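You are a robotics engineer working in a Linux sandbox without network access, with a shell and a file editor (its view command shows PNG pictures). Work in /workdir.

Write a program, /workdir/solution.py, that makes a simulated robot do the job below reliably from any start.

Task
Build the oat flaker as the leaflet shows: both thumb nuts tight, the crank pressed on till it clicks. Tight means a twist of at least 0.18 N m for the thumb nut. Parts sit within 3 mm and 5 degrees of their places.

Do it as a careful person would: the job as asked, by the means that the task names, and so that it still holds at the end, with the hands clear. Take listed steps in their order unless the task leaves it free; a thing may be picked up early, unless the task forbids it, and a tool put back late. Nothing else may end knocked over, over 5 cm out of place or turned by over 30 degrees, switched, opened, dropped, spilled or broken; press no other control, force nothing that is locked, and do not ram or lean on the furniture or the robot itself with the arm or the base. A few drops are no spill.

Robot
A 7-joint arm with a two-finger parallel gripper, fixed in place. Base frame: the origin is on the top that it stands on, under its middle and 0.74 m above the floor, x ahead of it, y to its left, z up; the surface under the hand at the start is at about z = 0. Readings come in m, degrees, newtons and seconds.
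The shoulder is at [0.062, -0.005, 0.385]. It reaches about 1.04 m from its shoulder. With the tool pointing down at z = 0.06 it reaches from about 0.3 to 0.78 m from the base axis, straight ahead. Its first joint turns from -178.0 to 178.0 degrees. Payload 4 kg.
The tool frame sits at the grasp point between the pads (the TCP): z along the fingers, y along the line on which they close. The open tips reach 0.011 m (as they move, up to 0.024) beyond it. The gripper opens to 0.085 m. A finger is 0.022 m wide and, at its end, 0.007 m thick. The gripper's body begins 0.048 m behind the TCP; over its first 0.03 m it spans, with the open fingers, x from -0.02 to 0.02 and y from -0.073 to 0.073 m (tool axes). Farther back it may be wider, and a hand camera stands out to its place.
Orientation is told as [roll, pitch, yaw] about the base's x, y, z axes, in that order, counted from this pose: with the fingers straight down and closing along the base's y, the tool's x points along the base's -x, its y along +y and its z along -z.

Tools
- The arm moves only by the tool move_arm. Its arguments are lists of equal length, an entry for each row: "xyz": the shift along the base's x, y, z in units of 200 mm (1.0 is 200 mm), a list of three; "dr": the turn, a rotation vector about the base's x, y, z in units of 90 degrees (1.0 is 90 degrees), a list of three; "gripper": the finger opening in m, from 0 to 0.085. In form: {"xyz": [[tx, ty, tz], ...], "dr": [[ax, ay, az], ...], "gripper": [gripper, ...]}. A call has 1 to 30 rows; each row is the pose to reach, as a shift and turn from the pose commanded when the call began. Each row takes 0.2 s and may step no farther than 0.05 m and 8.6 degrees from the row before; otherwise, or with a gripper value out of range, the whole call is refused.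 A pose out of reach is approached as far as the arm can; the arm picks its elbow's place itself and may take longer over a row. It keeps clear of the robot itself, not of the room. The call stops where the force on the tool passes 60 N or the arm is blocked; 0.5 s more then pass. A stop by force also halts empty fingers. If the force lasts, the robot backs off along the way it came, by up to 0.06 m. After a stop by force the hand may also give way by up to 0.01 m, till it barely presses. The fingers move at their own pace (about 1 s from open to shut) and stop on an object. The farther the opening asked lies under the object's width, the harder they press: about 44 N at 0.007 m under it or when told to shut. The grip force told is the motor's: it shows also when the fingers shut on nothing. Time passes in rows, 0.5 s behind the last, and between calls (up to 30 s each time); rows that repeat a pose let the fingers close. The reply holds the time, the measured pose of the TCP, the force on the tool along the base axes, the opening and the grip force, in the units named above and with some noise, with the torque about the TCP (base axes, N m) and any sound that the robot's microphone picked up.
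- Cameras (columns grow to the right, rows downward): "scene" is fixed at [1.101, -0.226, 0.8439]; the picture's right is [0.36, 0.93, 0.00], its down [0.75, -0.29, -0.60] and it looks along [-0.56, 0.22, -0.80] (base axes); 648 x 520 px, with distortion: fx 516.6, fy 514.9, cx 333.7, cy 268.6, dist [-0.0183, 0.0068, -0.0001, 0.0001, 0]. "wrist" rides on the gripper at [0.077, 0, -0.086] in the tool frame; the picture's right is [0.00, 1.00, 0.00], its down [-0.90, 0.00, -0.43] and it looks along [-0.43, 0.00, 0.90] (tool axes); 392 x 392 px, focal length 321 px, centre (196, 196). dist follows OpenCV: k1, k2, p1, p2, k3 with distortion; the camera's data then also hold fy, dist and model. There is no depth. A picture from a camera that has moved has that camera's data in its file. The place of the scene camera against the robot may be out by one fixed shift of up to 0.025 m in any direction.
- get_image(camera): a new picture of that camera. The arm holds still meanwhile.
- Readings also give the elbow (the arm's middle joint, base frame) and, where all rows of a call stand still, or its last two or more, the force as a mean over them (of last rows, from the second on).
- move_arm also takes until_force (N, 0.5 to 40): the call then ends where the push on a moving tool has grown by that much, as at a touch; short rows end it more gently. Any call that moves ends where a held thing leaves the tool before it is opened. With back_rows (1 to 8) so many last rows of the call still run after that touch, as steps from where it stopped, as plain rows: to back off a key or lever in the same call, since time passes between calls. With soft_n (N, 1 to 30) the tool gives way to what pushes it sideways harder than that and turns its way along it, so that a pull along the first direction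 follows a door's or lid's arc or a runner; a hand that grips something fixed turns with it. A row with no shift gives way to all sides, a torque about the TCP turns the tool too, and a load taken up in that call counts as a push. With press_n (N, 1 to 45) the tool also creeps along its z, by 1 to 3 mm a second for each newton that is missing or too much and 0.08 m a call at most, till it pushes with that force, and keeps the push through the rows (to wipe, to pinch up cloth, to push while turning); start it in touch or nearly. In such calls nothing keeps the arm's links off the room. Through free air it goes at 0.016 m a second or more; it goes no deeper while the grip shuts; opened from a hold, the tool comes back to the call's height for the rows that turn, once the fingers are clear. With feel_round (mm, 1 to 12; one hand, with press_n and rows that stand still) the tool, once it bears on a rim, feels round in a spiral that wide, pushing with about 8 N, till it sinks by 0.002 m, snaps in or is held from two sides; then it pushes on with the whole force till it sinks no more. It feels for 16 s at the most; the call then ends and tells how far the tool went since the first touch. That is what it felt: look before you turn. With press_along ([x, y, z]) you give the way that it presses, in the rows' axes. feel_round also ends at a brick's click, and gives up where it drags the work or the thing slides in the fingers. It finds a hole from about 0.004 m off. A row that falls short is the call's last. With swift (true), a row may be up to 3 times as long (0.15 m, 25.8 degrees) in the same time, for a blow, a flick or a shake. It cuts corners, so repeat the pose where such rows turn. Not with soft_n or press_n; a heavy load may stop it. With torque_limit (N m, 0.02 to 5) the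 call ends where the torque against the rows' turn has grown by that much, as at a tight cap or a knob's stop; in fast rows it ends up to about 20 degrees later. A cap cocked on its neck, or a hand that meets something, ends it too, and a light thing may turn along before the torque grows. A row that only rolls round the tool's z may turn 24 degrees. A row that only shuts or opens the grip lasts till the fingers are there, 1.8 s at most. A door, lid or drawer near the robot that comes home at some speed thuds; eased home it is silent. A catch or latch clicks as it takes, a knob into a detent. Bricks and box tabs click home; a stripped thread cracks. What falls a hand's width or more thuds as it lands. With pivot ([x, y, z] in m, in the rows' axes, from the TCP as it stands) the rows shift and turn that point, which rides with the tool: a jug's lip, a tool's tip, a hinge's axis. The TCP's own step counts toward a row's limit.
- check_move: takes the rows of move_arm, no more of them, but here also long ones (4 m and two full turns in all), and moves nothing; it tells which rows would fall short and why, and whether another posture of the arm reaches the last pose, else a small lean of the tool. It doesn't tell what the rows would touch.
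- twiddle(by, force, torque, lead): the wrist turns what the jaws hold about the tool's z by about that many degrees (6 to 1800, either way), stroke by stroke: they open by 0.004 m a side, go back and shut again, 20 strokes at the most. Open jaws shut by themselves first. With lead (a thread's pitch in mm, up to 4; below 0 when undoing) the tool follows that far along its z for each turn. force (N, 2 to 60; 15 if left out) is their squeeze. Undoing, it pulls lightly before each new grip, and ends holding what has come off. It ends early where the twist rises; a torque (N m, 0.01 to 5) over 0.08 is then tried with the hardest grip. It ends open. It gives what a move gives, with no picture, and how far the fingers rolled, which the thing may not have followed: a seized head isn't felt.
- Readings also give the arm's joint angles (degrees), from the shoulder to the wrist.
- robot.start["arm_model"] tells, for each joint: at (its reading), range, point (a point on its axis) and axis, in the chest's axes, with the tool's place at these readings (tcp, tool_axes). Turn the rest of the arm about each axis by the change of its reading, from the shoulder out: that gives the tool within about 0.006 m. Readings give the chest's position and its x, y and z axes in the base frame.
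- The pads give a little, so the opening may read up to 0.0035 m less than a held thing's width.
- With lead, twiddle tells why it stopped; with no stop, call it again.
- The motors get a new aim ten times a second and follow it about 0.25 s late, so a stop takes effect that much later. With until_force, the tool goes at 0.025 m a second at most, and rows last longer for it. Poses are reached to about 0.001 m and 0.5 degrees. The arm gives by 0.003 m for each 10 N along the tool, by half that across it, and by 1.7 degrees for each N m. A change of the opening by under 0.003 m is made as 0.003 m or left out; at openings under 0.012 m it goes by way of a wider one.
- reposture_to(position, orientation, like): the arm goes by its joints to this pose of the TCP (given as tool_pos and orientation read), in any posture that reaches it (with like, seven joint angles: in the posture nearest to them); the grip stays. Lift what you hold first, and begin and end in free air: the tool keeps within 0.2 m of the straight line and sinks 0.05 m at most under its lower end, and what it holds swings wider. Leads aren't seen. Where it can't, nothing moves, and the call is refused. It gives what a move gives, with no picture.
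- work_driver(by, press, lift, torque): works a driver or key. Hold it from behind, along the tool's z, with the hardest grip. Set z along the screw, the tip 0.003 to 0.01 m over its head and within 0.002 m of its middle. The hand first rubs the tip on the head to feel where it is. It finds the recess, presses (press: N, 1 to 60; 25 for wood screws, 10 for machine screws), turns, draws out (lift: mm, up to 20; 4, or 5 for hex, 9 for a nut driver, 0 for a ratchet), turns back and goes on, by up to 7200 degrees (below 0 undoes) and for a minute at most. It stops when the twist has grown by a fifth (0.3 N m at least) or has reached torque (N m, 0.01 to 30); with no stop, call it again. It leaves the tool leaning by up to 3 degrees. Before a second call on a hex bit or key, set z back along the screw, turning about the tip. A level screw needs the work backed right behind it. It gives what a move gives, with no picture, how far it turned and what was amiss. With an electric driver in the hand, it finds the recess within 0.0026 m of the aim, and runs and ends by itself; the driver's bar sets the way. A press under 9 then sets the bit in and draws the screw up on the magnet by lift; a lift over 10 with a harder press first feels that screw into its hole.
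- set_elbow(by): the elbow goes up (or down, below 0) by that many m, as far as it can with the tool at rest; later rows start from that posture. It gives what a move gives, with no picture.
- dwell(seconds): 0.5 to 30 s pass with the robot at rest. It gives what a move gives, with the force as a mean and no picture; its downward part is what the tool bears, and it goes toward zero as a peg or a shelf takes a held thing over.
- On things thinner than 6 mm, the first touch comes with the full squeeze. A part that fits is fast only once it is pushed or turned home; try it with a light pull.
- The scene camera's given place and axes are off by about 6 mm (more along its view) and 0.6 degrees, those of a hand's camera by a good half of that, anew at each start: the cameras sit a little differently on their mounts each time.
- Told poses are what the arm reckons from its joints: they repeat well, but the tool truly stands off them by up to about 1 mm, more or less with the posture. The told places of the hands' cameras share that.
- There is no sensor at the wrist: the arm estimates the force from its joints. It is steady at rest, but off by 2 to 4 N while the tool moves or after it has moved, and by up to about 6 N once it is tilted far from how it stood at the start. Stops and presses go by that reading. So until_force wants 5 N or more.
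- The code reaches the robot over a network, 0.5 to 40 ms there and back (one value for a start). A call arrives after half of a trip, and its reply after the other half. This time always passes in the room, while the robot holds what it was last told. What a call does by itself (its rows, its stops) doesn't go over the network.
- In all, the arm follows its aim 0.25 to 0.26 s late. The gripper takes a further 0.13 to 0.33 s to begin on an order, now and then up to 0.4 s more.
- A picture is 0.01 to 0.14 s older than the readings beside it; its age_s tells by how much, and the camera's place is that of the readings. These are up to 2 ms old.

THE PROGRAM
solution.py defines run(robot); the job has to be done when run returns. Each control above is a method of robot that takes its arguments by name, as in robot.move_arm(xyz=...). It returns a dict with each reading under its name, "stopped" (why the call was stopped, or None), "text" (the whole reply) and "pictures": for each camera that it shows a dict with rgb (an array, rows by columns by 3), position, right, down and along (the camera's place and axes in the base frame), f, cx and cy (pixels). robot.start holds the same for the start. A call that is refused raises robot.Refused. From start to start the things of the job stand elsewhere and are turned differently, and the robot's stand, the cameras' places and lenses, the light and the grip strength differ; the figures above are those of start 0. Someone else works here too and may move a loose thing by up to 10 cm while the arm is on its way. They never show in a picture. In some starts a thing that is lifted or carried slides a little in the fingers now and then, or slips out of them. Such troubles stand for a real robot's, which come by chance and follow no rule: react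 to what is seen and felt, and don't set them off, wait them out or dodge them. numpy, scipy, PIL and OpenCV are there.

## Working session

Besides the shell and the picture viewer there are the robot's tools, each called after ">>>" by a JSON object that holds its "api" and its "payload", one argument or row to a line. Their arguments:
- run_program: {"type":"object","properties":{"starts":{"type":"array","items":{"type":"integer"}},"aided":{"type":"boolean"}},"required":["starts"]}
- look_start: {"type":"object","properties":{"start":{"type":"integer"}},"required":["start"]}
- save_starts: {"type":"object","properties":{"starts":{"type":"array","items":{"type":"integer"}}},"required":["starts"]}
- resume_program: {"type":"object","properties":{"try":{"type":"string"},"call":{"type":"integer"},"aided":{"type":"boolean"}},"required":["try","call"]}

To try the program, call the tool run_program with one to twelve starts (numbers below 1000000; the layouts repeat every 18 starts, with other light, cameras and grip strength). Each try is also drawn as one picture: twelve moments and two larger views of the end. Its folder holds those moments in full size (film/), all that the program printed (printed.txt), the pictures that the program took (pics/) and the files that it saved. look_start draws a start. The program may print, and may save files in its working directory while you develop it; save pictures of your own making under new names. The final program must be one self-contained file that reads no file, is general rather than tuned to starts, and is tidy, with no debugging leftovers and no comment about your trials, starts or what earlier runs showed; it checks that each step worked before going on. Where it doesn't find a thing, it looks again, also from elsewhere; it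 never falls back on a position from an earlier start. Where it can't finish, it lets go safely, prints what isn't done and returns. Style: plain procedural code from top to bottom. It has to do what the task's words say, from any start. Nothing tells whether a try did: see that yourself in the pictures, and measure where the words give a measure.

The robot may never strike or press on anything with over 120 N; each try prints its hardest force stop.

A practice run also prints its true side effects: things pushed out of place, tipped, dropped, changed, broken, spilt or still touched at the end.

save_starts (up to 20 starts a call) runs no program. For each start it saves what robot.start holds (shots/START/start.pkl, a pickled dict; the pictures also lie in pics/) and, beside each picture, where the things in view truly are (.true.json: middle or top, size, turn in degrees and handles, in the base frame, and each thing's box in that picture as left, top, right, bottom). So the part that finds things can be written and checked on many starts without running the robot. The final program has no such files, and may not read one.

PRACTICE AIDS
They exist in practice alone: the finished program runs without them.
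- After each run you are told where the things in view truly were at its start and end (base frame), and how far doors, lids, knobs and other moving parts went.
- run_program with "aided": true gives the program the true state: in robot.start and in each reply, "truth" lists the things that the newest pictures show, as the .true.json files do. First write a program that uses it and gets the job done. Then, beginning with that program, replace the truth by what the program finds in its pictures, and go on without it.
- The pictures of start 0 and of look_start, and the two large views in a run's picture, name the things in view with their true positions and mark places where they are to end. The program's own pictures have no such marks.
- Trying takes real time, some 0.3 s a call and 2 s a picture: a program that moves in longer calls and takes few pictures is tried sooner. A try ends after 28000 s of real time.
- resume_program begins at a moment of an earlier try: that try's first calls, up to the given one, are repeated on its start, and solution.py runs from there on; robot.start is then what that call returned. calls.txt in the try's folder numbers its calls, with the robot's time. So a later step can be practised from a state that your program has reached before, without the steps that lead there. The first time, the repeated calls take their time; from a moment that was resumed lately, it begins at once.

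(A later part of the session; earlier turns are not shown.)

>>> {"api": "run_program", "payload": {
  "starts": [15]
}}

```text
start 15: the program ran to its end; ended at 16 s after 30 calls; force stops 0; side effects: none; picture: runs/016_start15/film.png
truly, at the start (base frame, m): flaker frame middle [0.4, -0.325, 0.076], turned 0.0 degrees; flake scoop middle [0.01, -0.328, 0.032], turned 0.0 degrees; bearing bar middle [0.46, -0.184, 0.025], turned -160.0 degrees; keeper bar middle [0.071, -0.232, 0.02], turned -82.0 degrees; bearing bar middle [0.558, -0.364, 0.025], turned 64.0 degrees; keeper bar middle [0.349, -0.198, 0.02], turned 80.0 degrees; drive roller middle [0.688, -0.323, 0.029], turned -90.0 degrees; idle roller middle [0.125, -0.323, 0.029], turned -90.0 degrees; bridge plate middle [0.215, -0.245, 0.026], turned 0.0 degrees; hopper middle [0.564, -0.215, 0.047], turned -111.0 degrees; hopper lid middle [0.674, -0.209, 0.03], turned -14.0 degrees; thumb nut middle [0.222, -0.319, 0.021], turned 98.0 degrees; thumb nut middle [0.423, -0.419, 0.021], turned -42.0 degrees; crank handle middle [0.772, -0.25, 0.024], turned 90.0 degrees; flaker board middle [0.4, -0.3, 0.011], turned 0.0 degrees; flaker leaflet middle [0.4, -0.02, 0.133], turned 0.0 degrees
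truly, at the end (base frame, m): flaker frame middle [0.4, -0.325, 0.076], turned 0.0 degrees; flake scoop middle [0.01, -0.328, 0.032], turned 0.0 degrees; bearing bar middle [0.46, -0.184, 0.025], turned -160.0 degrees; keeper bar middle [0.071, -0.232, 0.02], turned -82.0 degrees; bearing bar middle [0.558, -0.364, 0.025], turned 64.0 degrees; keeper bar middle [0.349, -0.198, 0.02], turned 80.0 degrees; drive roller middle [0.688, -0.323, 0.029], turned -90.0 degrees; idle roller middle [0.125, -0.323, 0.029], turned -90.0 degrees; bridge plate middle [0.215, -0.245, 0.026], turned 0.0 degrees; hopper middle [0.564, -0.215, 0.047], turned -111.0 degrees; hopper lid middle [0.674, -0.209, 0.03], turned -14.0 degrees; thumb nut middle [0.222, -0.319, 0.021], turned 98.0 degrees; thumb nut middle [0.423, -0.419, 0.021], turned -42.0 degrees; crank handle middle [0.772, -0.25, 0.024], turned 90.0 degrees; flaker board middle [0.4, -0.3, 0.011], turned 0.0 degrees; flaker leaflet middle [0.4, -0.02, 0.133], turned 0.0 degrees
```

```bash
cd /workdir && cat runs/016_start15/log.txt
```

```text
cmd [0.3 0.  0. ] told [-0.1  0.   0. ] cam [-0.2  0.1 -0.3] px [-0.35 -0.23] [-38.1, 39.0, 1.6, 98.7, -1.5, 42.3, -139.4]
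cmd [0.6 0.  0. ] told [-0.1  0.   0.1] cam [-0.2  0.  -0.3] px [-0.39 -0.15] [-38.1, 39.0, 1.7, 98.7, -1.5, 42.3, -139.4]
cmd [0.9 0.  0. ] told [ 0.7 -0.6 -0.1] cam [ 0.9 -0.3 -0.2] px [-1.68  0.51] [-38.1, 39.1, 1.7, 98.5, -1.6, 42.4, -139.4]
cmd [1.2 0.  0. ] told [ 0.7 -0.6  0. ] cam [ 0.8 -0.3 -0.1] px [-1.69  0.57] [-38.1, 39.0, 1.7, 98.5, -1.6, 42.4, -139.4]
cmd [1.5 0.  0. ] told [ 0.7 -0.6  0. ] cam [ 0.8 -0.3 -0.1] px [-1.66  0.57] [-38.1, 39.0, 1.7, 98.5, -1.6, 42.4, -139.4]
cmd [1.8 0.  0. ] told [ 0.6 -0.6  0. ] cam [ 0.8 -0.3 -0.1] px [-1.65  0.55] [-38.1, 39.0, 1.7, 98.5, -1.6, 42.4, -139.4]
cmd [2.1 0.  0. ] told [ 2.1 -0.1 -0.1] cam [ 2.1  0.  -0.3] px [-3.67  0.  ] [-37.9, 39.1, 1.7, 98.4, -1.6, 42.5, -139.5]
cmd [2.1 0.3 0. ] told [ 2.1 -0.2  0. ] cam [ 2.   0.  -0.2] px [-3.75  0.03] [-37.9, 39.1, 1.7, 98.4, -1.6, 42.5, -139.5]
cmd [2.1 0.6 0. ] told [ 2.1 -0.2 -0.1] cam [ 2.   0.  -0.3] px [-3.72  0.06] [-37.9, 39.1, 1.7, 98.4, -1.6, 42.5, -139.5]
cmd [2.1 0.9 0. ] told [1.1 0.4 0. ] cam [ 0.9  0.6 -0.3] px [-2.44 -0.7 ] [-38.0, 39.0, 1.7, 98.6, -1.6, 42.4, -139.5]
cmd [2.1 1.2 0. ] told [1.7 1.  0.1] cam [ 1.5  1.4 -0.3] px [-3.09 -2.11] [-37.8, 39.0, 1.7, 98.6, -1.6, 42.4, -139.6]
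cmd [2.1 1.5 0. ] told [1.7 1.  0.1] cam [ 1.5  1.3 -0.3] px [-3.08 -1.99] [-37.8, 39.0, 1.7, 98.6, -1.6, 42.4, -139.6]
cmd [2.1 1.8 0. ] told [1.7 1.  0.1] cam [ 1.5  1.3 -0.3] px [-3.08 -2.01] [-37.8, 39.0, 1.7, 98.6, -1.6, 42.4, -139.6]
cmd [2.1 2.1 0. ] told [1.7 1.  0.1] cam [ 1.5  1.3 -0.3] px [-3.07 -2.01] [-37.8, 39.0, 1.7, 98.6, -1.6, 42.4, -139.6]
```

```bash
cd /workdir && python -c "
import cv2
im=cv2.imread('runs/014_start15/film.png'); print(im.shape); h=im.shape[0]
cv2.imwrite('tmp/a.png',im[int(h*0.55):])"
```

```text
(1000, 1280, 3)
```

View /workdir/tmp/a.png

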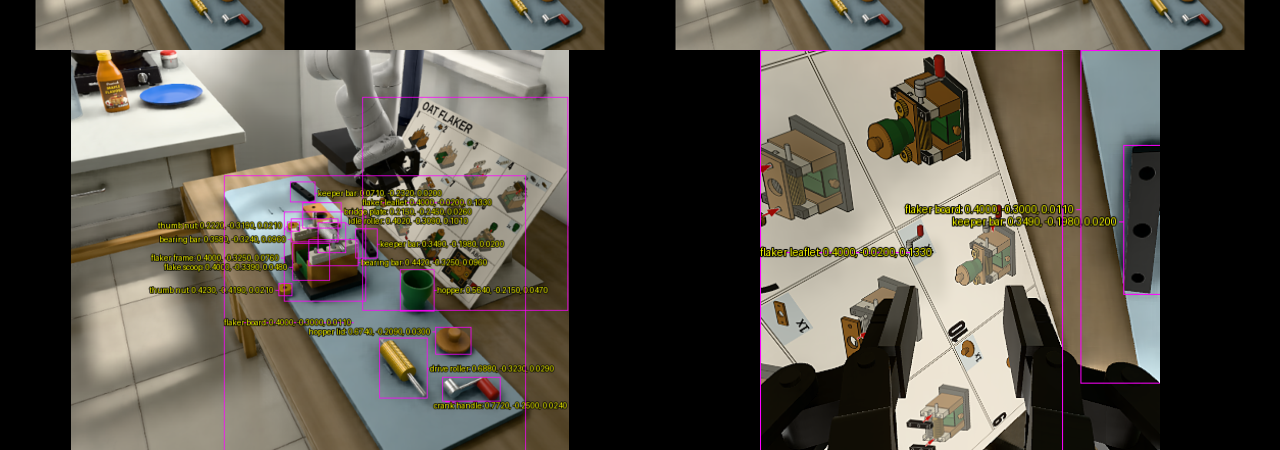

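```bash
cd /workdir && wc -l src/*.py && ls
```

```text
  219 src/10_geometry.py
  172 src/20_parts.py
  222 src/30_arm.py
  171 src/40_camera.py
  138 src/50_fit.py
  212 src/60_search.py
  311 src/70_grips.py
  120 src/80_watching.py
  124 src/85_handling.py
   45 src/90_main.py
 1734 total
both.sh
build.py
dev.py
dev_collect.py
dev_log.py
e1.py
e2.py
e3.py
e4.py
kin.py
lib0.py
measure.py
mk.sh
pics
runs
shots
solution.py
src
start0
t1.py
t2.py
t3.py
t4.py
t5.py
t6.py
t7.py
tl.py
tmp
```

```bash
cd /workdir && cat src/10_geometry.py src/20_parts.py src/30_arm.py
```

```text
"""Builds the oat flaker as its leaflet shows.

Every part is described by a few convex solids. These serve to fit the part's outline
in the wrist camera's pictures, and to plan grips and paths that touch nothing else.
A pose is a 4 x 4 matrix; lengths are in metres unless they are marked as mm.
"""
import itertools

import cv2
import numpy as np
from scipy.spatial.transform import Rotation

MM = 0.001
X, Y, Z = np.eye(3)


# ---------------------------------------------------------------- poses

def unit(v):
    v = np.asarray(v, float)
    return v / np.maximum(np.linalg.norm(v, axis=-1, keepdims=True), 1e-12)


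def pose(position=(0, 0, 0), rotation=None):
    T = np.eye(4)
    T[:3, 3] = position
    if rotation is not None:
        T[:3, :3] = rotation
    return T


def spin(axis, degrees):
    return Rotation.from_rotvec(unit(axis) * degrees, degrees=True).as_matrix()


def turn(axis, degrees):
    return pose(rotation=spin(axis, degrees))


def shifted(T, shift):
    return pose(shift) @ T


def inverse(T):
    return pose(-T[:3, 3] @ T[:3, :3], T[:3, :3].T)


def apply(T, points):
    return np.asarray(points) @ T[:3, :3].T + T[:3, 3]


def difference(A, B):
    """The turn (rotation vector, radians) and the shift that lead from pose B to pose A."""
    return np.r_[Rotation.from_matrix(A[:3, :3] @ B[:3, :3].T).as_rotvec(), A[:3, 3] - B[:3, 3]]


def nudged(T, step):
    return pose(T[:3, 3] + step[3:], Rotation.from_rotvec(step[:3]).as_matrix() @ T[:3, :3])


def gap(A, B):
    """Distance and angle (degrees) between two poses."""
    d = difference(A, B)
    return np.linalg.norm(d[3:]), np.degrees(np.linalg.norm(d[:3]))


def angle(a, b):
    return np.degrees(np.arccos(np.clip(unit(a) @ unit(b), -1, 1)))


def aligning(a, b):
    """The smallest rotation that takes direction a to direction b."""
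    axis = np.cross(a, b)
    if np.linalg.norm(axis) < 1e-9:
        axis = np.cross(a, X if abs(unit(a)[0]) < 0.9 else Y)
    return spin(axis, angle(a, b))


def heading(degrees):
    return spin(Z, degrees) @ X


# ---------------------------------------------------------------- solids and models

COLOURS = ["wood", "brass", "green", "red", "white", "steel", "black", "board"]


def solid(ring_a, ring_b, colour="black"):
    """A convex solid between two rings of corners (mm): its faces and its edges."""
    a, b = np.array(ring_a) * MM, np.array(ring_b) * MM
    n = len(a)
    corners = np.vstack([a, b])
    cap = np.cross(a[1] - a[0], a[2] - a[1])
    normals = unit(np.vstack([np.cross(np.roll(a, -1, 0) - a, b - a), cap, cap]))
    anchors = np.vstack([a, a[0], b[0]])
    normals *= np.sign(((anchors - corners.mean(0)) * normals).sum(1))[:, None]
    edges = []
    for i in range(n):
        j = (i + 1) % n
        edges += [(a[i], a[j], normals[i], normals[n]), (b[i], b[j], normals[i], normals[n + 1]),
                  (a[j], b[j], normals[i], normals[j])]
    return {"corners": corners, "normals": normals, "offsets": (normals * anchors).sum(1),
            "edges": edges, "colour": COLOURS.index(colour)}


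def box(xs, ys, zs, colour="black"):
    ring = [(xs[0], ys[0]), (xs[1], ys[0]), (xs[1], ys[1]), (xs[0], ys[1])]
    return solid([(x, y, zs[0]) for x, y in ring], [(x, y, zs[1]) for x, y in ring], colour)


def circle(centre, axis, radius, sides=24):
    a = np.arange(sides)[:, None] * 2 * np.pi / sides
    u = unit(np.cross(axis, X if abs(axis[0]) < 0.9 else Y))
    return np.asarray(centre) + radius * 1.005 * (np.cos(a) * u + np.sin(a) * np.cross(axis, u))


def cone(origin, axis, span, radii, colour="black", sides=24):
    radii = np.broadcast_to(radii, 2)
    return solid(*[circle(origin + axis * s, axis, r, sides) for s, r in zip(span, radii)], colour)


def rounded(xs, ys, z, radius):
    """The corners of a level rectangle with rounded corners."""
    centres = [(xs[1] - radius, ys[1] - radius), (xs[0] + radius, ys[1] - radius),
               (xs[0] + radius, ys[0] + radius), (xs[1] - radius, ys[0] + radius)]
    return np.array([(x, y, z) + radius * heading(90 * k + a)
                     for k, (x, y) in enumerate(centres) for a in (0, 22.5, 45, 67.5, 90)])


def distance(shape, points):
    """How far points in a model's own frame lie outside it (below zero: inside)."""
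    depth = points @ shape["normals"].T - shape["offsets"]
    return np.maximum.reduceat(depth, shape["starts"], axis=1).min(1)


def model(solids, rims=(), spacing=2.0 * MM):
    """Joins solids and the rims of their holes (ring, face normal); samples all true edges."""
    corners = np.vstack([s["corners"] for s in solids])
    middle = (corners.min(0) + corners.max(0)) / 2
    shape = {"solids": solids, "corners": corners, "middle": middle,
             "radius": np.linalg.norm(corners - middle, axis=1).max(),
             "normals": np.vstack([s["normals"] for s in solids]),
             "offsets": np.concatenate([s["offsets"] for s in solids]),
             "starts": np.cumsum([0] + [len(s["normals"]) for s in solids[:-1]])}
    edges = [e + (s["colour"],) for s in solids for e in s["edges"]]
    for ring, normal in rims:
        edges += [(a * MM, b * MM, normal, normal, 0) for a, b in zip(ring, np.roll(ring, -1, 0))]
    rows = []
    for a, b, first, second, colour in edges:
        count = max(1, round(np.linalg.norm(b - a) / spacing + 0.01))
        along = (np.arange(count)[:, None] + 0.5) / count
        rows.append(np.c_[a + along * (b - a), np.tile(np.r_[unit(b - a), first, second, colour], (count, 1))])
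    point, tangent, first, second, colour = np.split(np.vstack(rows), [3, 6, 9, 12], axis=1)
    bend = (first * second).sum(1)
    rim, sharp = bend > 0.9999, bend < 0.85

    def inside(a, b):
        return distance(shape, point + 0.2 * MM * (a * first + b * second)) < 0

    beside = inside(1, -1).astype(int) + inside(-1, 1)
    seam = sharp & ((beside == 2) | ((beside == 1) & ~inside(1, 1)))
    keep = rim | ~(seam | (distance(shape, point) < -0.1 * MM))
    shape.update(point=point[keep], tangent=tangent[keep], first=first[keep], second=second[keep],
                 crease=(sharp | rim)[keep], rim=rim[keep], colour=colour[keep, 0])
    return shape


def joined(shape, other, T):
    """A model with another one fixed to it at a pose."""
    R, normals = T[:3, :3].T, other["normals"] @ T[:3, :3].T
    added = {"normals": normals, "offsets": other["offsets"] + normals @ T[:3, 3],
             "starts": other["starts"] + len(shape["normals"])}
    added.update({key: apply(T, other[key]) for key in ("corners", "point", "skin")})
    added.update({key: other[key] @ R for key in ("tangent", "first", "second")})
    added.update({key: other[key] for key in ("crease", "rim", "colour")})
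    whole = {key: np.concatenate([shape[key], added[key]]) for key in added}
    points, areas, colours = other["patches"]
    whole["patches"] = [np.concatenate(both) for both in zip(shape["patches"], (apply(T, points), areas @ R, colours))]
    whole["solids"] = shape["solids"] + [{"corners": apply(T, s["corners"])} for s in other["solids"]]
    whole["middle"] = (whole["corners"].min(0) + whole["corners"].max(0)) / 2
    whole["radius"] = np.linalg.norm(whole["corners"] - whole["middle"], axis=1).max()
    return whole


def patches(shape, count=150):
    """Equal patches of a model's outer faces: their middles, area vectors and colours."""
    rows = []
    for s in shape["solids"]:
        a, b = np.split(s["corners"], 2)
        for i in range(len(a)):
            j = (i + 1) % len(a)
            for corners, face in (((a[i], a[j], b[i]), i), ((b[i], b[j], a[j]), i),
                                  ((a[i], a[j], a.mean(0)), -2), ((b[i], b[j], b.mean(0)), -1)):
                rows.append(np.r_[np.ravel(corners), s["normals"][face], s["colour"]])
    rows = np.array(rows)
    rows = rows[np.lexsort(np.round(rows[:, 9:12], 1).T)]
    area = np.cumsum(np.linalg.norm(np.cross(rows[:, 3:6] - rows[:, :3], rows[:, 6:9] - rows[:, :3]), axis=1)) / 2
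    rows = rows[np.searchsorted(area, (np.arange(count) + 0.5) / count * area[-1])]
    u, v = ((np.arange(count)[:, None] + 0.5) * (0.7548777, 0.5698403) % 1).T[..., None]
    u, v = np.where(u + v > 1, 1 - u, u), np.where(u + v > 1, 1 - v, v)
    points = rows[:, :3] * (1 - u - v) + rows[:, 3:6] * u + rows[:, 6:9] * v
    outer = distance(shape, points + 0.3 * MM * rows[:, 9:12]) > 0
    return points[outer], rows[outer, 9:12] * area[-1] / count, rows[outer, 12].astype(int)


def blocked(shape, points, eye, swell):
    """Which of the points a model, swollen by so much, hides from the eye (all in its frame)."""
    hidden = np.zeros(len(points), bool)
    rays = unit(points - eye)
    towards = shape["middle"] - eye
    near = np.flatnonzero(towards @ towards - (rays @ towards) ** 2 < (shape["radius"] + abs(swell)) ** 2)
    if len(near):
        slope = (eye - points[near]) @ shape["normals"].T
        slope[np.abs(slope) < 1e-12] = 1e-12
        t = (shape["offsets"] + swell - points[near] @ shape["normals"].T) / slope
        enter = np.maximum.reduceat(np.where(slope < 0, t, 0), shape["starts"], axis=1)
        leave = np.minimum.reduceat(np.where(slope > 0, t, 1), shape["starts"], axis=1)
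        hidden[near] = (np.maximum(enter, 0) < np.minimum(leave, 1)).any(1)
    return hidden


# ---------------------------------------------------------------- the parts (mm)

ORIGIN = np.zeros(3)
BOARD_TOP = 14 * MM


def holes(axis, height, places):
    """The rims, on both faces, of upright holes at (place along the axis, radius)."""
    return [(circle(axis * at + Z * z, Z, r), Z * side) for at, r in places for z, side in ((0, -1), (height, 1))]


def frame_model():
    solids = [box((-70, 70), (-60, 60), (0, 15.3), "black"), box((-31.2, 31.2), (38.2, 50), (15.3, 60.4), "wood")]
    for side in (-1, 1):
        solids.append(box(sorted((side * 31.2, side * 52.8)), (-49.8, 49.8), (15.3, 71.2), "wood"))
        for y, radius, top in ((-36, 2.9, 101.8), (0, 3.9, 124), (36, 2.9, 101.8)):
            foot = np.array([side * 42, y, 0])
            solids += [cone(foot, Z, (71.2, top - 1), radius, "steel", 16),
                       cone(foot, Z, (top - 1, top), (radius, radius - 1), "steel", 16)]
    return model(solids, spacing=3 * MM)


def scoop_model():
    xs, ys = (-29, 29), (-42.8, 42.8)
    return model([solid(rounded(xs, ys, 0, 4), rounded(xs, ys, 36, 4), "green"),
                  cone(Z * 20, -Y, (42.8, 52), 3.8, "wood"), cone(Z * 20, -Y, (52, 59.7), 7.9, "wood")],
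                 [(rounded((-26.6, 26.6), (-40.4, 40.4), 36, 2), Z)])


def bearing_model():
    blocks = [box((-8, 8), ys, (12.5, 21), "white") for ys in ((-48, -20), (-11, 11), (20, 48))]
    return model([box((-8, 8), (-48, 48), (0, 12.5), "white")] + blocks,
                 holes(Y, 21, ((-36, 3.5), (0, 4.5), (36, 3.5))))


def roller_model(colour, end):
    return model([cone(ORIGIN, X, (-32, 32), 15, colour), cone(ORIGIN, X, (-51.7, -32), 3.9, "steel", 16),
                  cone(ORIGIN, X, (32, end), 3.9, "steel", 16)])


def lathe_model(colour, sections, rims=()):
    return model([cone(ORIGIN, Z, span, radii, colour, 36) for span, radii in sections],
                 [(circle(Z * z, Z, r, 36), Z * side) for z, r, side in rims])


MODELS = {
    "frame": frame_model(),
    "scoop": scoop_model(),
    "bearing": bearing_model(),
    "idle roller": roller_model("steel", 51.7),
    "drive roller": roller_model("brass", 77.5),
    "keeper": model([box((-7.9, 7.9), (-48, 48), (0, 12), "black")], holes(Y, 12, ((-36, 3.5), (0, 4.5), (36, 3.5)))),
    "bridge": model([box((-56, 56), (-24, 24), (0, 8), "wood")], holes(X, 8, ((-42, 4.6), (0, 15.7), (42, 4.6)))),
    "nut": lathe_model("brass", (((0, 4), 8), ((4, 13.8), 12.7)), ((0, 4.6, -1), (13.8, 4.6, 1))),
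    "hopper": lathe_model("green", (((0, 7), 14.7), ((7, 21), 20.5), ((21, 42.5), (20.5, 29)), ((42.5, 66), 29)),
                          ((66, 25.9, 1),)),
    "lid": lathe_model("wood", (((0, 6), 25), ((6, 11), 29.3), ((11, 19), 8.1), ((19, 31), 10.8))),
    "crank": model([cone(ORIGIN, X, (0, 20.5), 10, "steel"), box((15.5, 20), (-5.5, 5.5), (-52, 0), "steel"),
                    cone(-Z * 50.2, X, (20, 50), 9.5, "red")], [(circle(ORIGIN, X, 4.4), -X)]),
    "board": model([solid(*[rounded((-430, 430), (-120, 120), z, 20) for z in (0, 14)], "board")], spacing=10 * MM),
    "leaflet": model([solid(*[[(x, 0, 0), (x, 134, 265), (x, 140, 265), (x, 193, 0)] for x in (-210, 210)], "white")],
                     spacing=10 * MM),
    "table": model([box((-2000, 2000), (-2000, 2000), (-300, 0))], spacing=1),
    "stand": model([box((-115, 115), (-135, 220), (0, 103)), cone(X * 60, Z, (103, 440), 55, sides=12),
                    cone(np.array([-75, 160, 0]), Z, (103, 900), 50, sides=12)], spacing=1),
    "rest": model([box((-45, 45), (-18, 18), (0, 8))], spacing=1),
    "cradle": model([box((-12, 12), (-18, 18), (0, 4))], spacing=1),
    "unknown": model([box((-520, 520), (-420, 420), (0, 275))], spacing=1),
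}
ROUND = ("nut", "hopper", "lid")
KINDS = {name: name.rstrip(" 12") for name in (
    "frame", "scoop", "hopper", "crank", "drive roller", "bridge", "lid", "nut 1", "nut 2", "keeper 1", "keeper 2",
    "bearing 1", "bearing 2", "idle roller")}

WORLD = {}


def put(name, kind, T):
    WORLD[name] = {"kind": kind, "T": T}


def shape_of(name):
    return MODELS[WORLD[name]["kind"]]


def middle_of(name):
    return apply(WORLD[name]["T"], shape_of(name)["middle"])


def surface(solids, spacing):
    """Points spread over the faces of solids."""
    def between(a, b):
        count = int(np.ceil(np.linalg.norm(b - a, axis=-1).max() / spacing)) + 1
        return np.linspace(a, b, count)

    points = []
    for s in solids:
        a, b = np.split(s["corners"], 2)
        for i in range(len(a)):
            j = (i + 1) % len(a)
            edge = between(np.array([a[i], b[i]]), np.array([a[j], b[j]]))
            points.append(between(edge[:, 0], edge[:, 1]).reshape(-1, 3))
            points += [between(edge[:, k], ring.mean(0) + 0 * edge[:, k]).reshape(-1, 3) for k, ring in enumerate((a, b))]
    points = np.vstack(points)
    _, first = np.unique(np.round(points / spacing), axis=0, return_index=True)
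    return np.vstack([points[first]] + [s["corners"] for s in solids if len(s["corners"]) <= 16])


def clearance(points, skip=(), limit=0.03):
    """The least distance of the points from the known things, up to the limit."""
    points = points.reshape(-1, 3)
    low, high = points.min(0) - limit, points.max(0) + limit
    least = limit
    for name, thing in WORLD.items():
        if name in skip:
            continue
        shape = MODELS[thing["kind"]]
        corners = apply(thing["T"], shape["corners"])
        a, b = corners.min(0), corners.max(0)
        if (a > high).any() or (b < low).any():
            continue
        near = points[((points > a - least) & (points < b + least)).all(1)]
        if len(near):
            least = min(least, distance(shape, apply(inverse(thing["T"]), near)).min())
        if least < 0:
            break
    return least


# ---------------------------------------------------------------- the hand (mm, tool frame)

HAND_SHAPES = {}


def tip_reach(opening):
    """How far the finger tips stand out beyond the tool's centre."""
    return np.sqrt(0.0571 ** 2 - (opening / 2 - 0.005) ** 2) - 0.0323


def hand_shape(opening):
    """The hand at an opening: its fingers as a model, and fine and coarse points on all of it."""
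    key = round(opening / MM)
    if key not in HAND_SHAPES:
        half, tip = key / 2, tip_reach(key * MM) / MM
        pads, links = [], []
        for side in (-1, 1):
            pads += [box((-11, 11), sorted((side * half, side * (half + 7.5))), (tip - 37.5, tip)),
                     box((-8, 8), sorted((side * (half + 7.5), side * (half + 13.5))), (tip - 37.5, tip - 6))]
            outline = np.float32([(half + 1, tip - 38), (half + 14, tip - 36), (half + 32, tip - 42),
                                  (63 + 0.2 * half, -62 - 0.6 * half), (60, -98), (8, -98)])
            outline = cv2.convexHull(outline)[:, 0].astype(float)
            links.append(solid(*[[(x, side * y, z) for y, z in outline] for x in (-19.5, 19.5)]))
        palm = [(-22, -48), (22, -48), (43, -80), (43, -100), (-43, -100), (-43, -80)]
        links.append(solid(*[[(x, y, z) for y, z in palm] for x in (-19.5, 19.5)]))
        body = [cone(ORIGIN, Z, (-280, -95), 40, sides=16), box((-57, -30), (-15, 15), (-124, -83)),
                box((35, 99), (-16, 16), (-125, -80)), box((35, 81), (-48, 48), (-170, -134))]
        HAND_SHAPES[key] = {
            "model": model(pads + links, spacing=1), "whole": model(pads + links + body, spacing=1),
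            "fine": np.vstack([surface(pads, 3 * MM), surface(links, 6 * MM), surface(body, 12 * MM)]),
            "coarse": np.vstack([surface(pads, 9 * MM), surface(links + body, 18 * MM)])}
    return HAND_SHAPES[key]


for part_shape in MODELS.values():
    part_shape["patches"] = patches(part_shape, 150 if part_shape["radius"] < 0.08 else 400)
    if part_shape["radius"] < 0.15:
        part_shape["skin"] = surface(part_shape["solids"], 5 * MM)
scoop_skin = MODELS["scoop"]["skin"]
MODELS["scoop"]["skin"] = scoop_skin[(np.abs(scoop_skin[:, :2]) > (0.026, 0.04)).any(1) | (scoop_skin[:, 2] < MM)]
BARE_FRAME = MODELS["frame"]


# ---------------------------------------------------------------- the arm

STATE = {}
TOOL_DOWN = np.diag([-1.0, 1.0, -1.0])
JOINT_MARGIN = np.radians([8, 6, 8, 3, 8, 6, 14])


def forward(q):
    """Tool poses, joint points and joint axes for rows of joint angles."""
    arm = STATE["arm"]
    R, t = np.tile(np.eye(3), (len(q), 1, 1)), np.zeros((len(q), 3))
    points, axes = [], []
    for j in range(7):
        points.append(R @ arm["point"][j] + t)
        axes.append(R @ arm["axis"][j])
        R = R @ Rotation.from_rotvec((q[:, j] - arm["at"][j])[:, None] * arm["axis"][j]).as_matrix()
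        t = points[-1] - R @ arm["point"][j]
    T = np.tile(np.eye(4), (len(q), 1, 1))
    T[:, :3, :3], T[:, :3, 3] = R @ arm["tool"][:3, :3], R @ arm["tool"][:3, 3] + t
    return T, np.stack(points, 1), np.stack(axes, 1)


def rough_postures(tools):
    """Joint angles, with the elbow up, that come close to the tool poses."""
    home, points, _ = (a[0] for a in forward(np.zeros((1, 7))))
    upper, fore = points[3, 2] - points[1, 2], points[5, 2] - points[3, 2]
    wrist = tools[:, :3, 3] - (home[2, 3] - points[5, 2]) * tools[:, :3, 2] - points[1] * (1, 0, 1)
    out = np.hypot(wrist[:, 0], wrist[:, 1])
    bend = np.arccos(np.clip(((wrist ** 2).sum(1) - upper ** 2 - fore ** 2) / (2 * upper * fore), -0.99, 0.995))
    q = np.zeros((len(tools), 7))
    q[:, 0], q[:, 3] = np.arctan2(wrist[:, 1], wrist[:, 0]), bend
    q[:, 1] = np.arctan2(out, wrist[:, 2]) - np.arctan2(fore * np.sin(bend), upper + fore * np.cos(bend))
    forearm = Rotation.from_euler("ZY", np.c_[q[:, 0], q[:, 1] + bend]).as_matrix()
    M = forearm.transpose(0, 2, 1) @ tools[:, :3, :3] @ home[:3, :3].T
    ahead, aside = M[:, 0, 2], M[:, 1, 2]
    side = np.where(ahead < -0.25 * np.abs(aside), -1, 1)
    q[:, 4] = -np.where(np.abs(aside) < 0.2, np.arctan(ahead * aside / (ahead ** 2 + 0.05)),
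                        np.arctan2(side * aside, side * ahead))
    q[:, 5] = np.arctan2(ahead * np.cos(q[:, 4]) - aside * np.sin(q[:, 4]), M[:, 2, 2])
    rest = Rotation.from_euler("ZY", np.c_[-q[:, 4], q[:, 5]]).as_matrix().transpose(0, 2, 1) @ M
    q[:, 6] = -np.arctan2(rest[:, 1, 0], rest[:, 0, 0])
    return q


def postures(tools, like=None):
    """Joint angles for tool poses, near to given ones if any, and whether each lies well within the arm's range."""
    tools = np.reshape(tools, (-1, 4, 4))
    q = rough_postures(tools) if like is None else np.tile(like, (len(tools), 1))
    for _ in range(5 if like is None else 8):
        T, points, axes = forward(q)
        error = np.c_[tools[:, :3, 3] - T[:, :3, 3],
                      0.3 * Rotation.from_matrix(tools[:, :3, :3] @ T[:, :3, :3].transpose(0, 2, 1)).as_rotvec()]
        J = np.concatenate([np.cross(axes, T[:, None, :3, 3] - points), 0.3 * axes], 2)
        step = (J @ np.linalg.solve(J.transpose(0, 2, 1) @ J + 1e-5 * np.eye(6), error[..., None]))[..., 0]
        q += step / np.maximum(1, np.abs(step).max(1, keepdims=True) / 0.3)
    low, high = STATE["arm"]["range"].T
    ok = (np.linalg.norm(error, axis=1) < 1.5 * MM) & ((q > low + JOINT_MARGIN) & (q < high - JOINT_MARGIN)).all(1)
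    return q, ok & (np.abs(q[:, 2]) < 0.7) & (q[:, 3] > 0.28)


def connect(robot):
    start, arm = robot.start, robot.start["arm_model"]
    chest = pose(start["chest position"], np.array(start["chest axes"]).T)
    STATE.clear()
    STATE["arm"] = {"at": np.radians(arm["at"]), "range": np.radians(arm["range"]),
                    "point": apply(chest, arm["point"]), "axis": unit(np.array(arm["axis"]) @ chest[:3, :3].T),
                    "tool": chest @ pose(arm["tcp"], Rotation.from_matrix(np.array(arm["tool_axes"]).T).as_matrix())}
    STATE.update(robot=robot, reply=start, opening=0.085, held=None, seated={})
    MODELS["frame"] = BARE_FRAME
    WORLD.clear()
    put("table", "table", pose())
    put("stand", "stand", pose())


def tool():
    reply = STATE["reply"]
    return pose(reply["tool_pos"], Rotation.from_euler("xyz", reply["orientation"], degrees=True).as_matrix() @ TOOL_DOWN)


def joints():
    return np.radians(STATE["reply"]["joint angles"])


def width():
    return STATE["reply"]["width"]


def force():
    return np.array(STATE["reply"].get("mean force", STATE["reply"]["contact_force"]))


def note(reply):
    """Keeps a reply; False if its call was stopped."""
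    STATE["reply"] = reply
    return not reply["stopped"]


def move(goal, opening=None, step=0.03, rest=0, **options):
    """Moves the tool along a straight line; False if the move was stopped or fell short."""
    if opening is not None:
        STATE["opening"] = float(np.clip(opening, 0, 0.085))
    while True:
        start = tool()
        way = difference(goal, start)
        count = max(1, int(np.ceil(max(np.linalg.norm(way[3:]) / step, np.degrees(np.linalg.norm(way[:3])) / 7))))
        shares = np.arange(1, min(count, 30 - rest) + 1) / count
        rows = np.r_[shares, [shares[-1]] * rest][:, None] * way
        reply = STATE["robot"].move_arm(xyz=(rows[:, 3:] / 0.2).tolist(), dr=(np.degrees(rows[:, :3]) / 90).tolist(),
                                        gripper=[STATE["opening"]] * len(rows), **options)
        if not note(reply) or gap(nudged(start, rows[-1]), tool())[0] > 0.015:
            return False
        if shares[-1] == 1:
            return True


def fingers(opening):
    return move(tool(), opening)


def settle(goal):
    """Moves through free air, and corrects until the reading agrees with the goal."""
    for _ in range(3):
        off, turned = gap(goal, tool())
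        if off < 0.25 * MM and turned < 0.2:
            break
        if not move(goal):
            return False
    return True


def carried(tools, opening, detail="coarse"):
    """Points on the hand, and on what it holds, at each of the tool poses."""
    points = hand_shape(opening)[detail]
    if STATE["held"]:
        points = np.vstack([points, apply(STATE["held"]["grip"], MODELS[STATE["held"]["kind"]]["skin"])])
    tools = np.reshape(tools, (-1, 4, 4))
    return points @ tools[:, :3, :3].transpose(0, 2, 1) + tools[:, None, :3, 3]


def links_clear(q):
    """Whether the forearm and the wrist keep off the things on the table."""
    points = forward(np.atleast_2d(q))[1]
    bones = np.concatenate([np.linspace(points[:, a], points[:, b], 6) for a, b in ((3, 5), (5, 6))])
    return clearance(bones, ("stand",), 0.07) > 0.06 and clearance(points[:, 5], (), 0.07) > 0.06


def line(a, b, step=0.012):
    way = difference(b, a)
    count = int(np.ceil(max(np.linalg.norm(way[3:]), 0.15 * np.linalg.norm(way[:3])) / step)) + 1
    return np.array([nudged(a, s * way) for s in np.linspace(0, 1, max(count, 2))])


def line_reachable(tools, q):
    """Whether the arm can follow the tool poses from a posture at the first of them."""
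    q, ok = postures(tools, q)
    return ok.all() and links_clear(q)


def leg(start, q, goal, opening):
    """A free way between two poses: straight, or by the joints. None if there is none."""
    q_goal, ok = postures(goal)
    if not ok[0]:
        return None
    margin = min(0.014, min(clearance(carried(T, opening)) for T in (start, goal)) - 1.5 * MM)
    if np.abs(q_goal[0] - q).max() < 0.7 and np.abs(q_goal - postures(goal, q)[0]).max() < 0.25:
        tools = line(start, goal)
        if line_reachable(tools, q) and clearance(carried(tools, opening), limit=0.015) > margin:
            return {"goal": goal, "q": q_goal[0], "straight": True}
    path = np.linspace(q, q_goal[0], int(np.abs(q_goal[0] - q).max() / 0.04) + 3)
    tools = forward(path)[0]
    sag = min(start[2, 3], goal[2, 3]) - tools[:, 2, 3].min()
    if sag < 0.04 and links_clear(path) and clearance(carried(tools, opening), limit=0.02) > max(margin, 0.012):
        return {"goal": goal, "q": q_goal[0], "straight": False}
    return None


def route(goal, opening):
    """Legs that lead to the goal, over the things between if need be."""
    start = tool()
    floor = min(start[2, 3], goal[2, 3])
    for level in floor + np.array([0, 0.03, 0.06, 0.1, 0.15, 0.2, 0.27]):
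        for back in (0, 0.06):
            ends = [shifted(T, Z * max(0, level - T[2, 3]) - back * T[:3, 2]) for T in (start, goal)]
            legs, here, q = [], start, joints()
            for stop in ends + [goal]:
                if gap(stop, here)[0] < 0.1 * MM and gap(stop, here)[1] < 0.05:
                    continue
                legs.append(leg(here, q, stop, opening))
                if legs[-1] is None:
                    break
                here, q = stop, legs[-1]["q"]
            if None not in legs:
                return legs
    return None


def travel(goal, opening=None):
    """Takes the hand through free air to a pose; False if there is no way or it was stopped."""
    robot = STATE["robot"]
    if opening is not None and abs(opening - STATE["opening"]) > MM:
        if clearance(carried(tool(), opening)) < 4 * MM:
            move(tool() @ pose(-0.04 * Z))
        fingers(opening)
    legs = route(goal, width())
    if legs is None:
        return False
    for part in legs:
        T = part["goal"]
        if part["straight"]:
            arrived = move(T)
        else:
            try:
                angles = Rotation.from_matrix(T[:3, :3] @ TOOL_DOWN).as_euler("xyz", degrees=True)
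                arrived = note(robot.reposture_to(position=T[:3, 3].tolist(), orientation=angles.tolist(),
                                                  like=np.degrees(part["q"]).tolist()))
            except robot.Refused:
                arrived = False
        if not arrived or gap(T, tool())[0] > 4 * MM:
            return False
    return True
```

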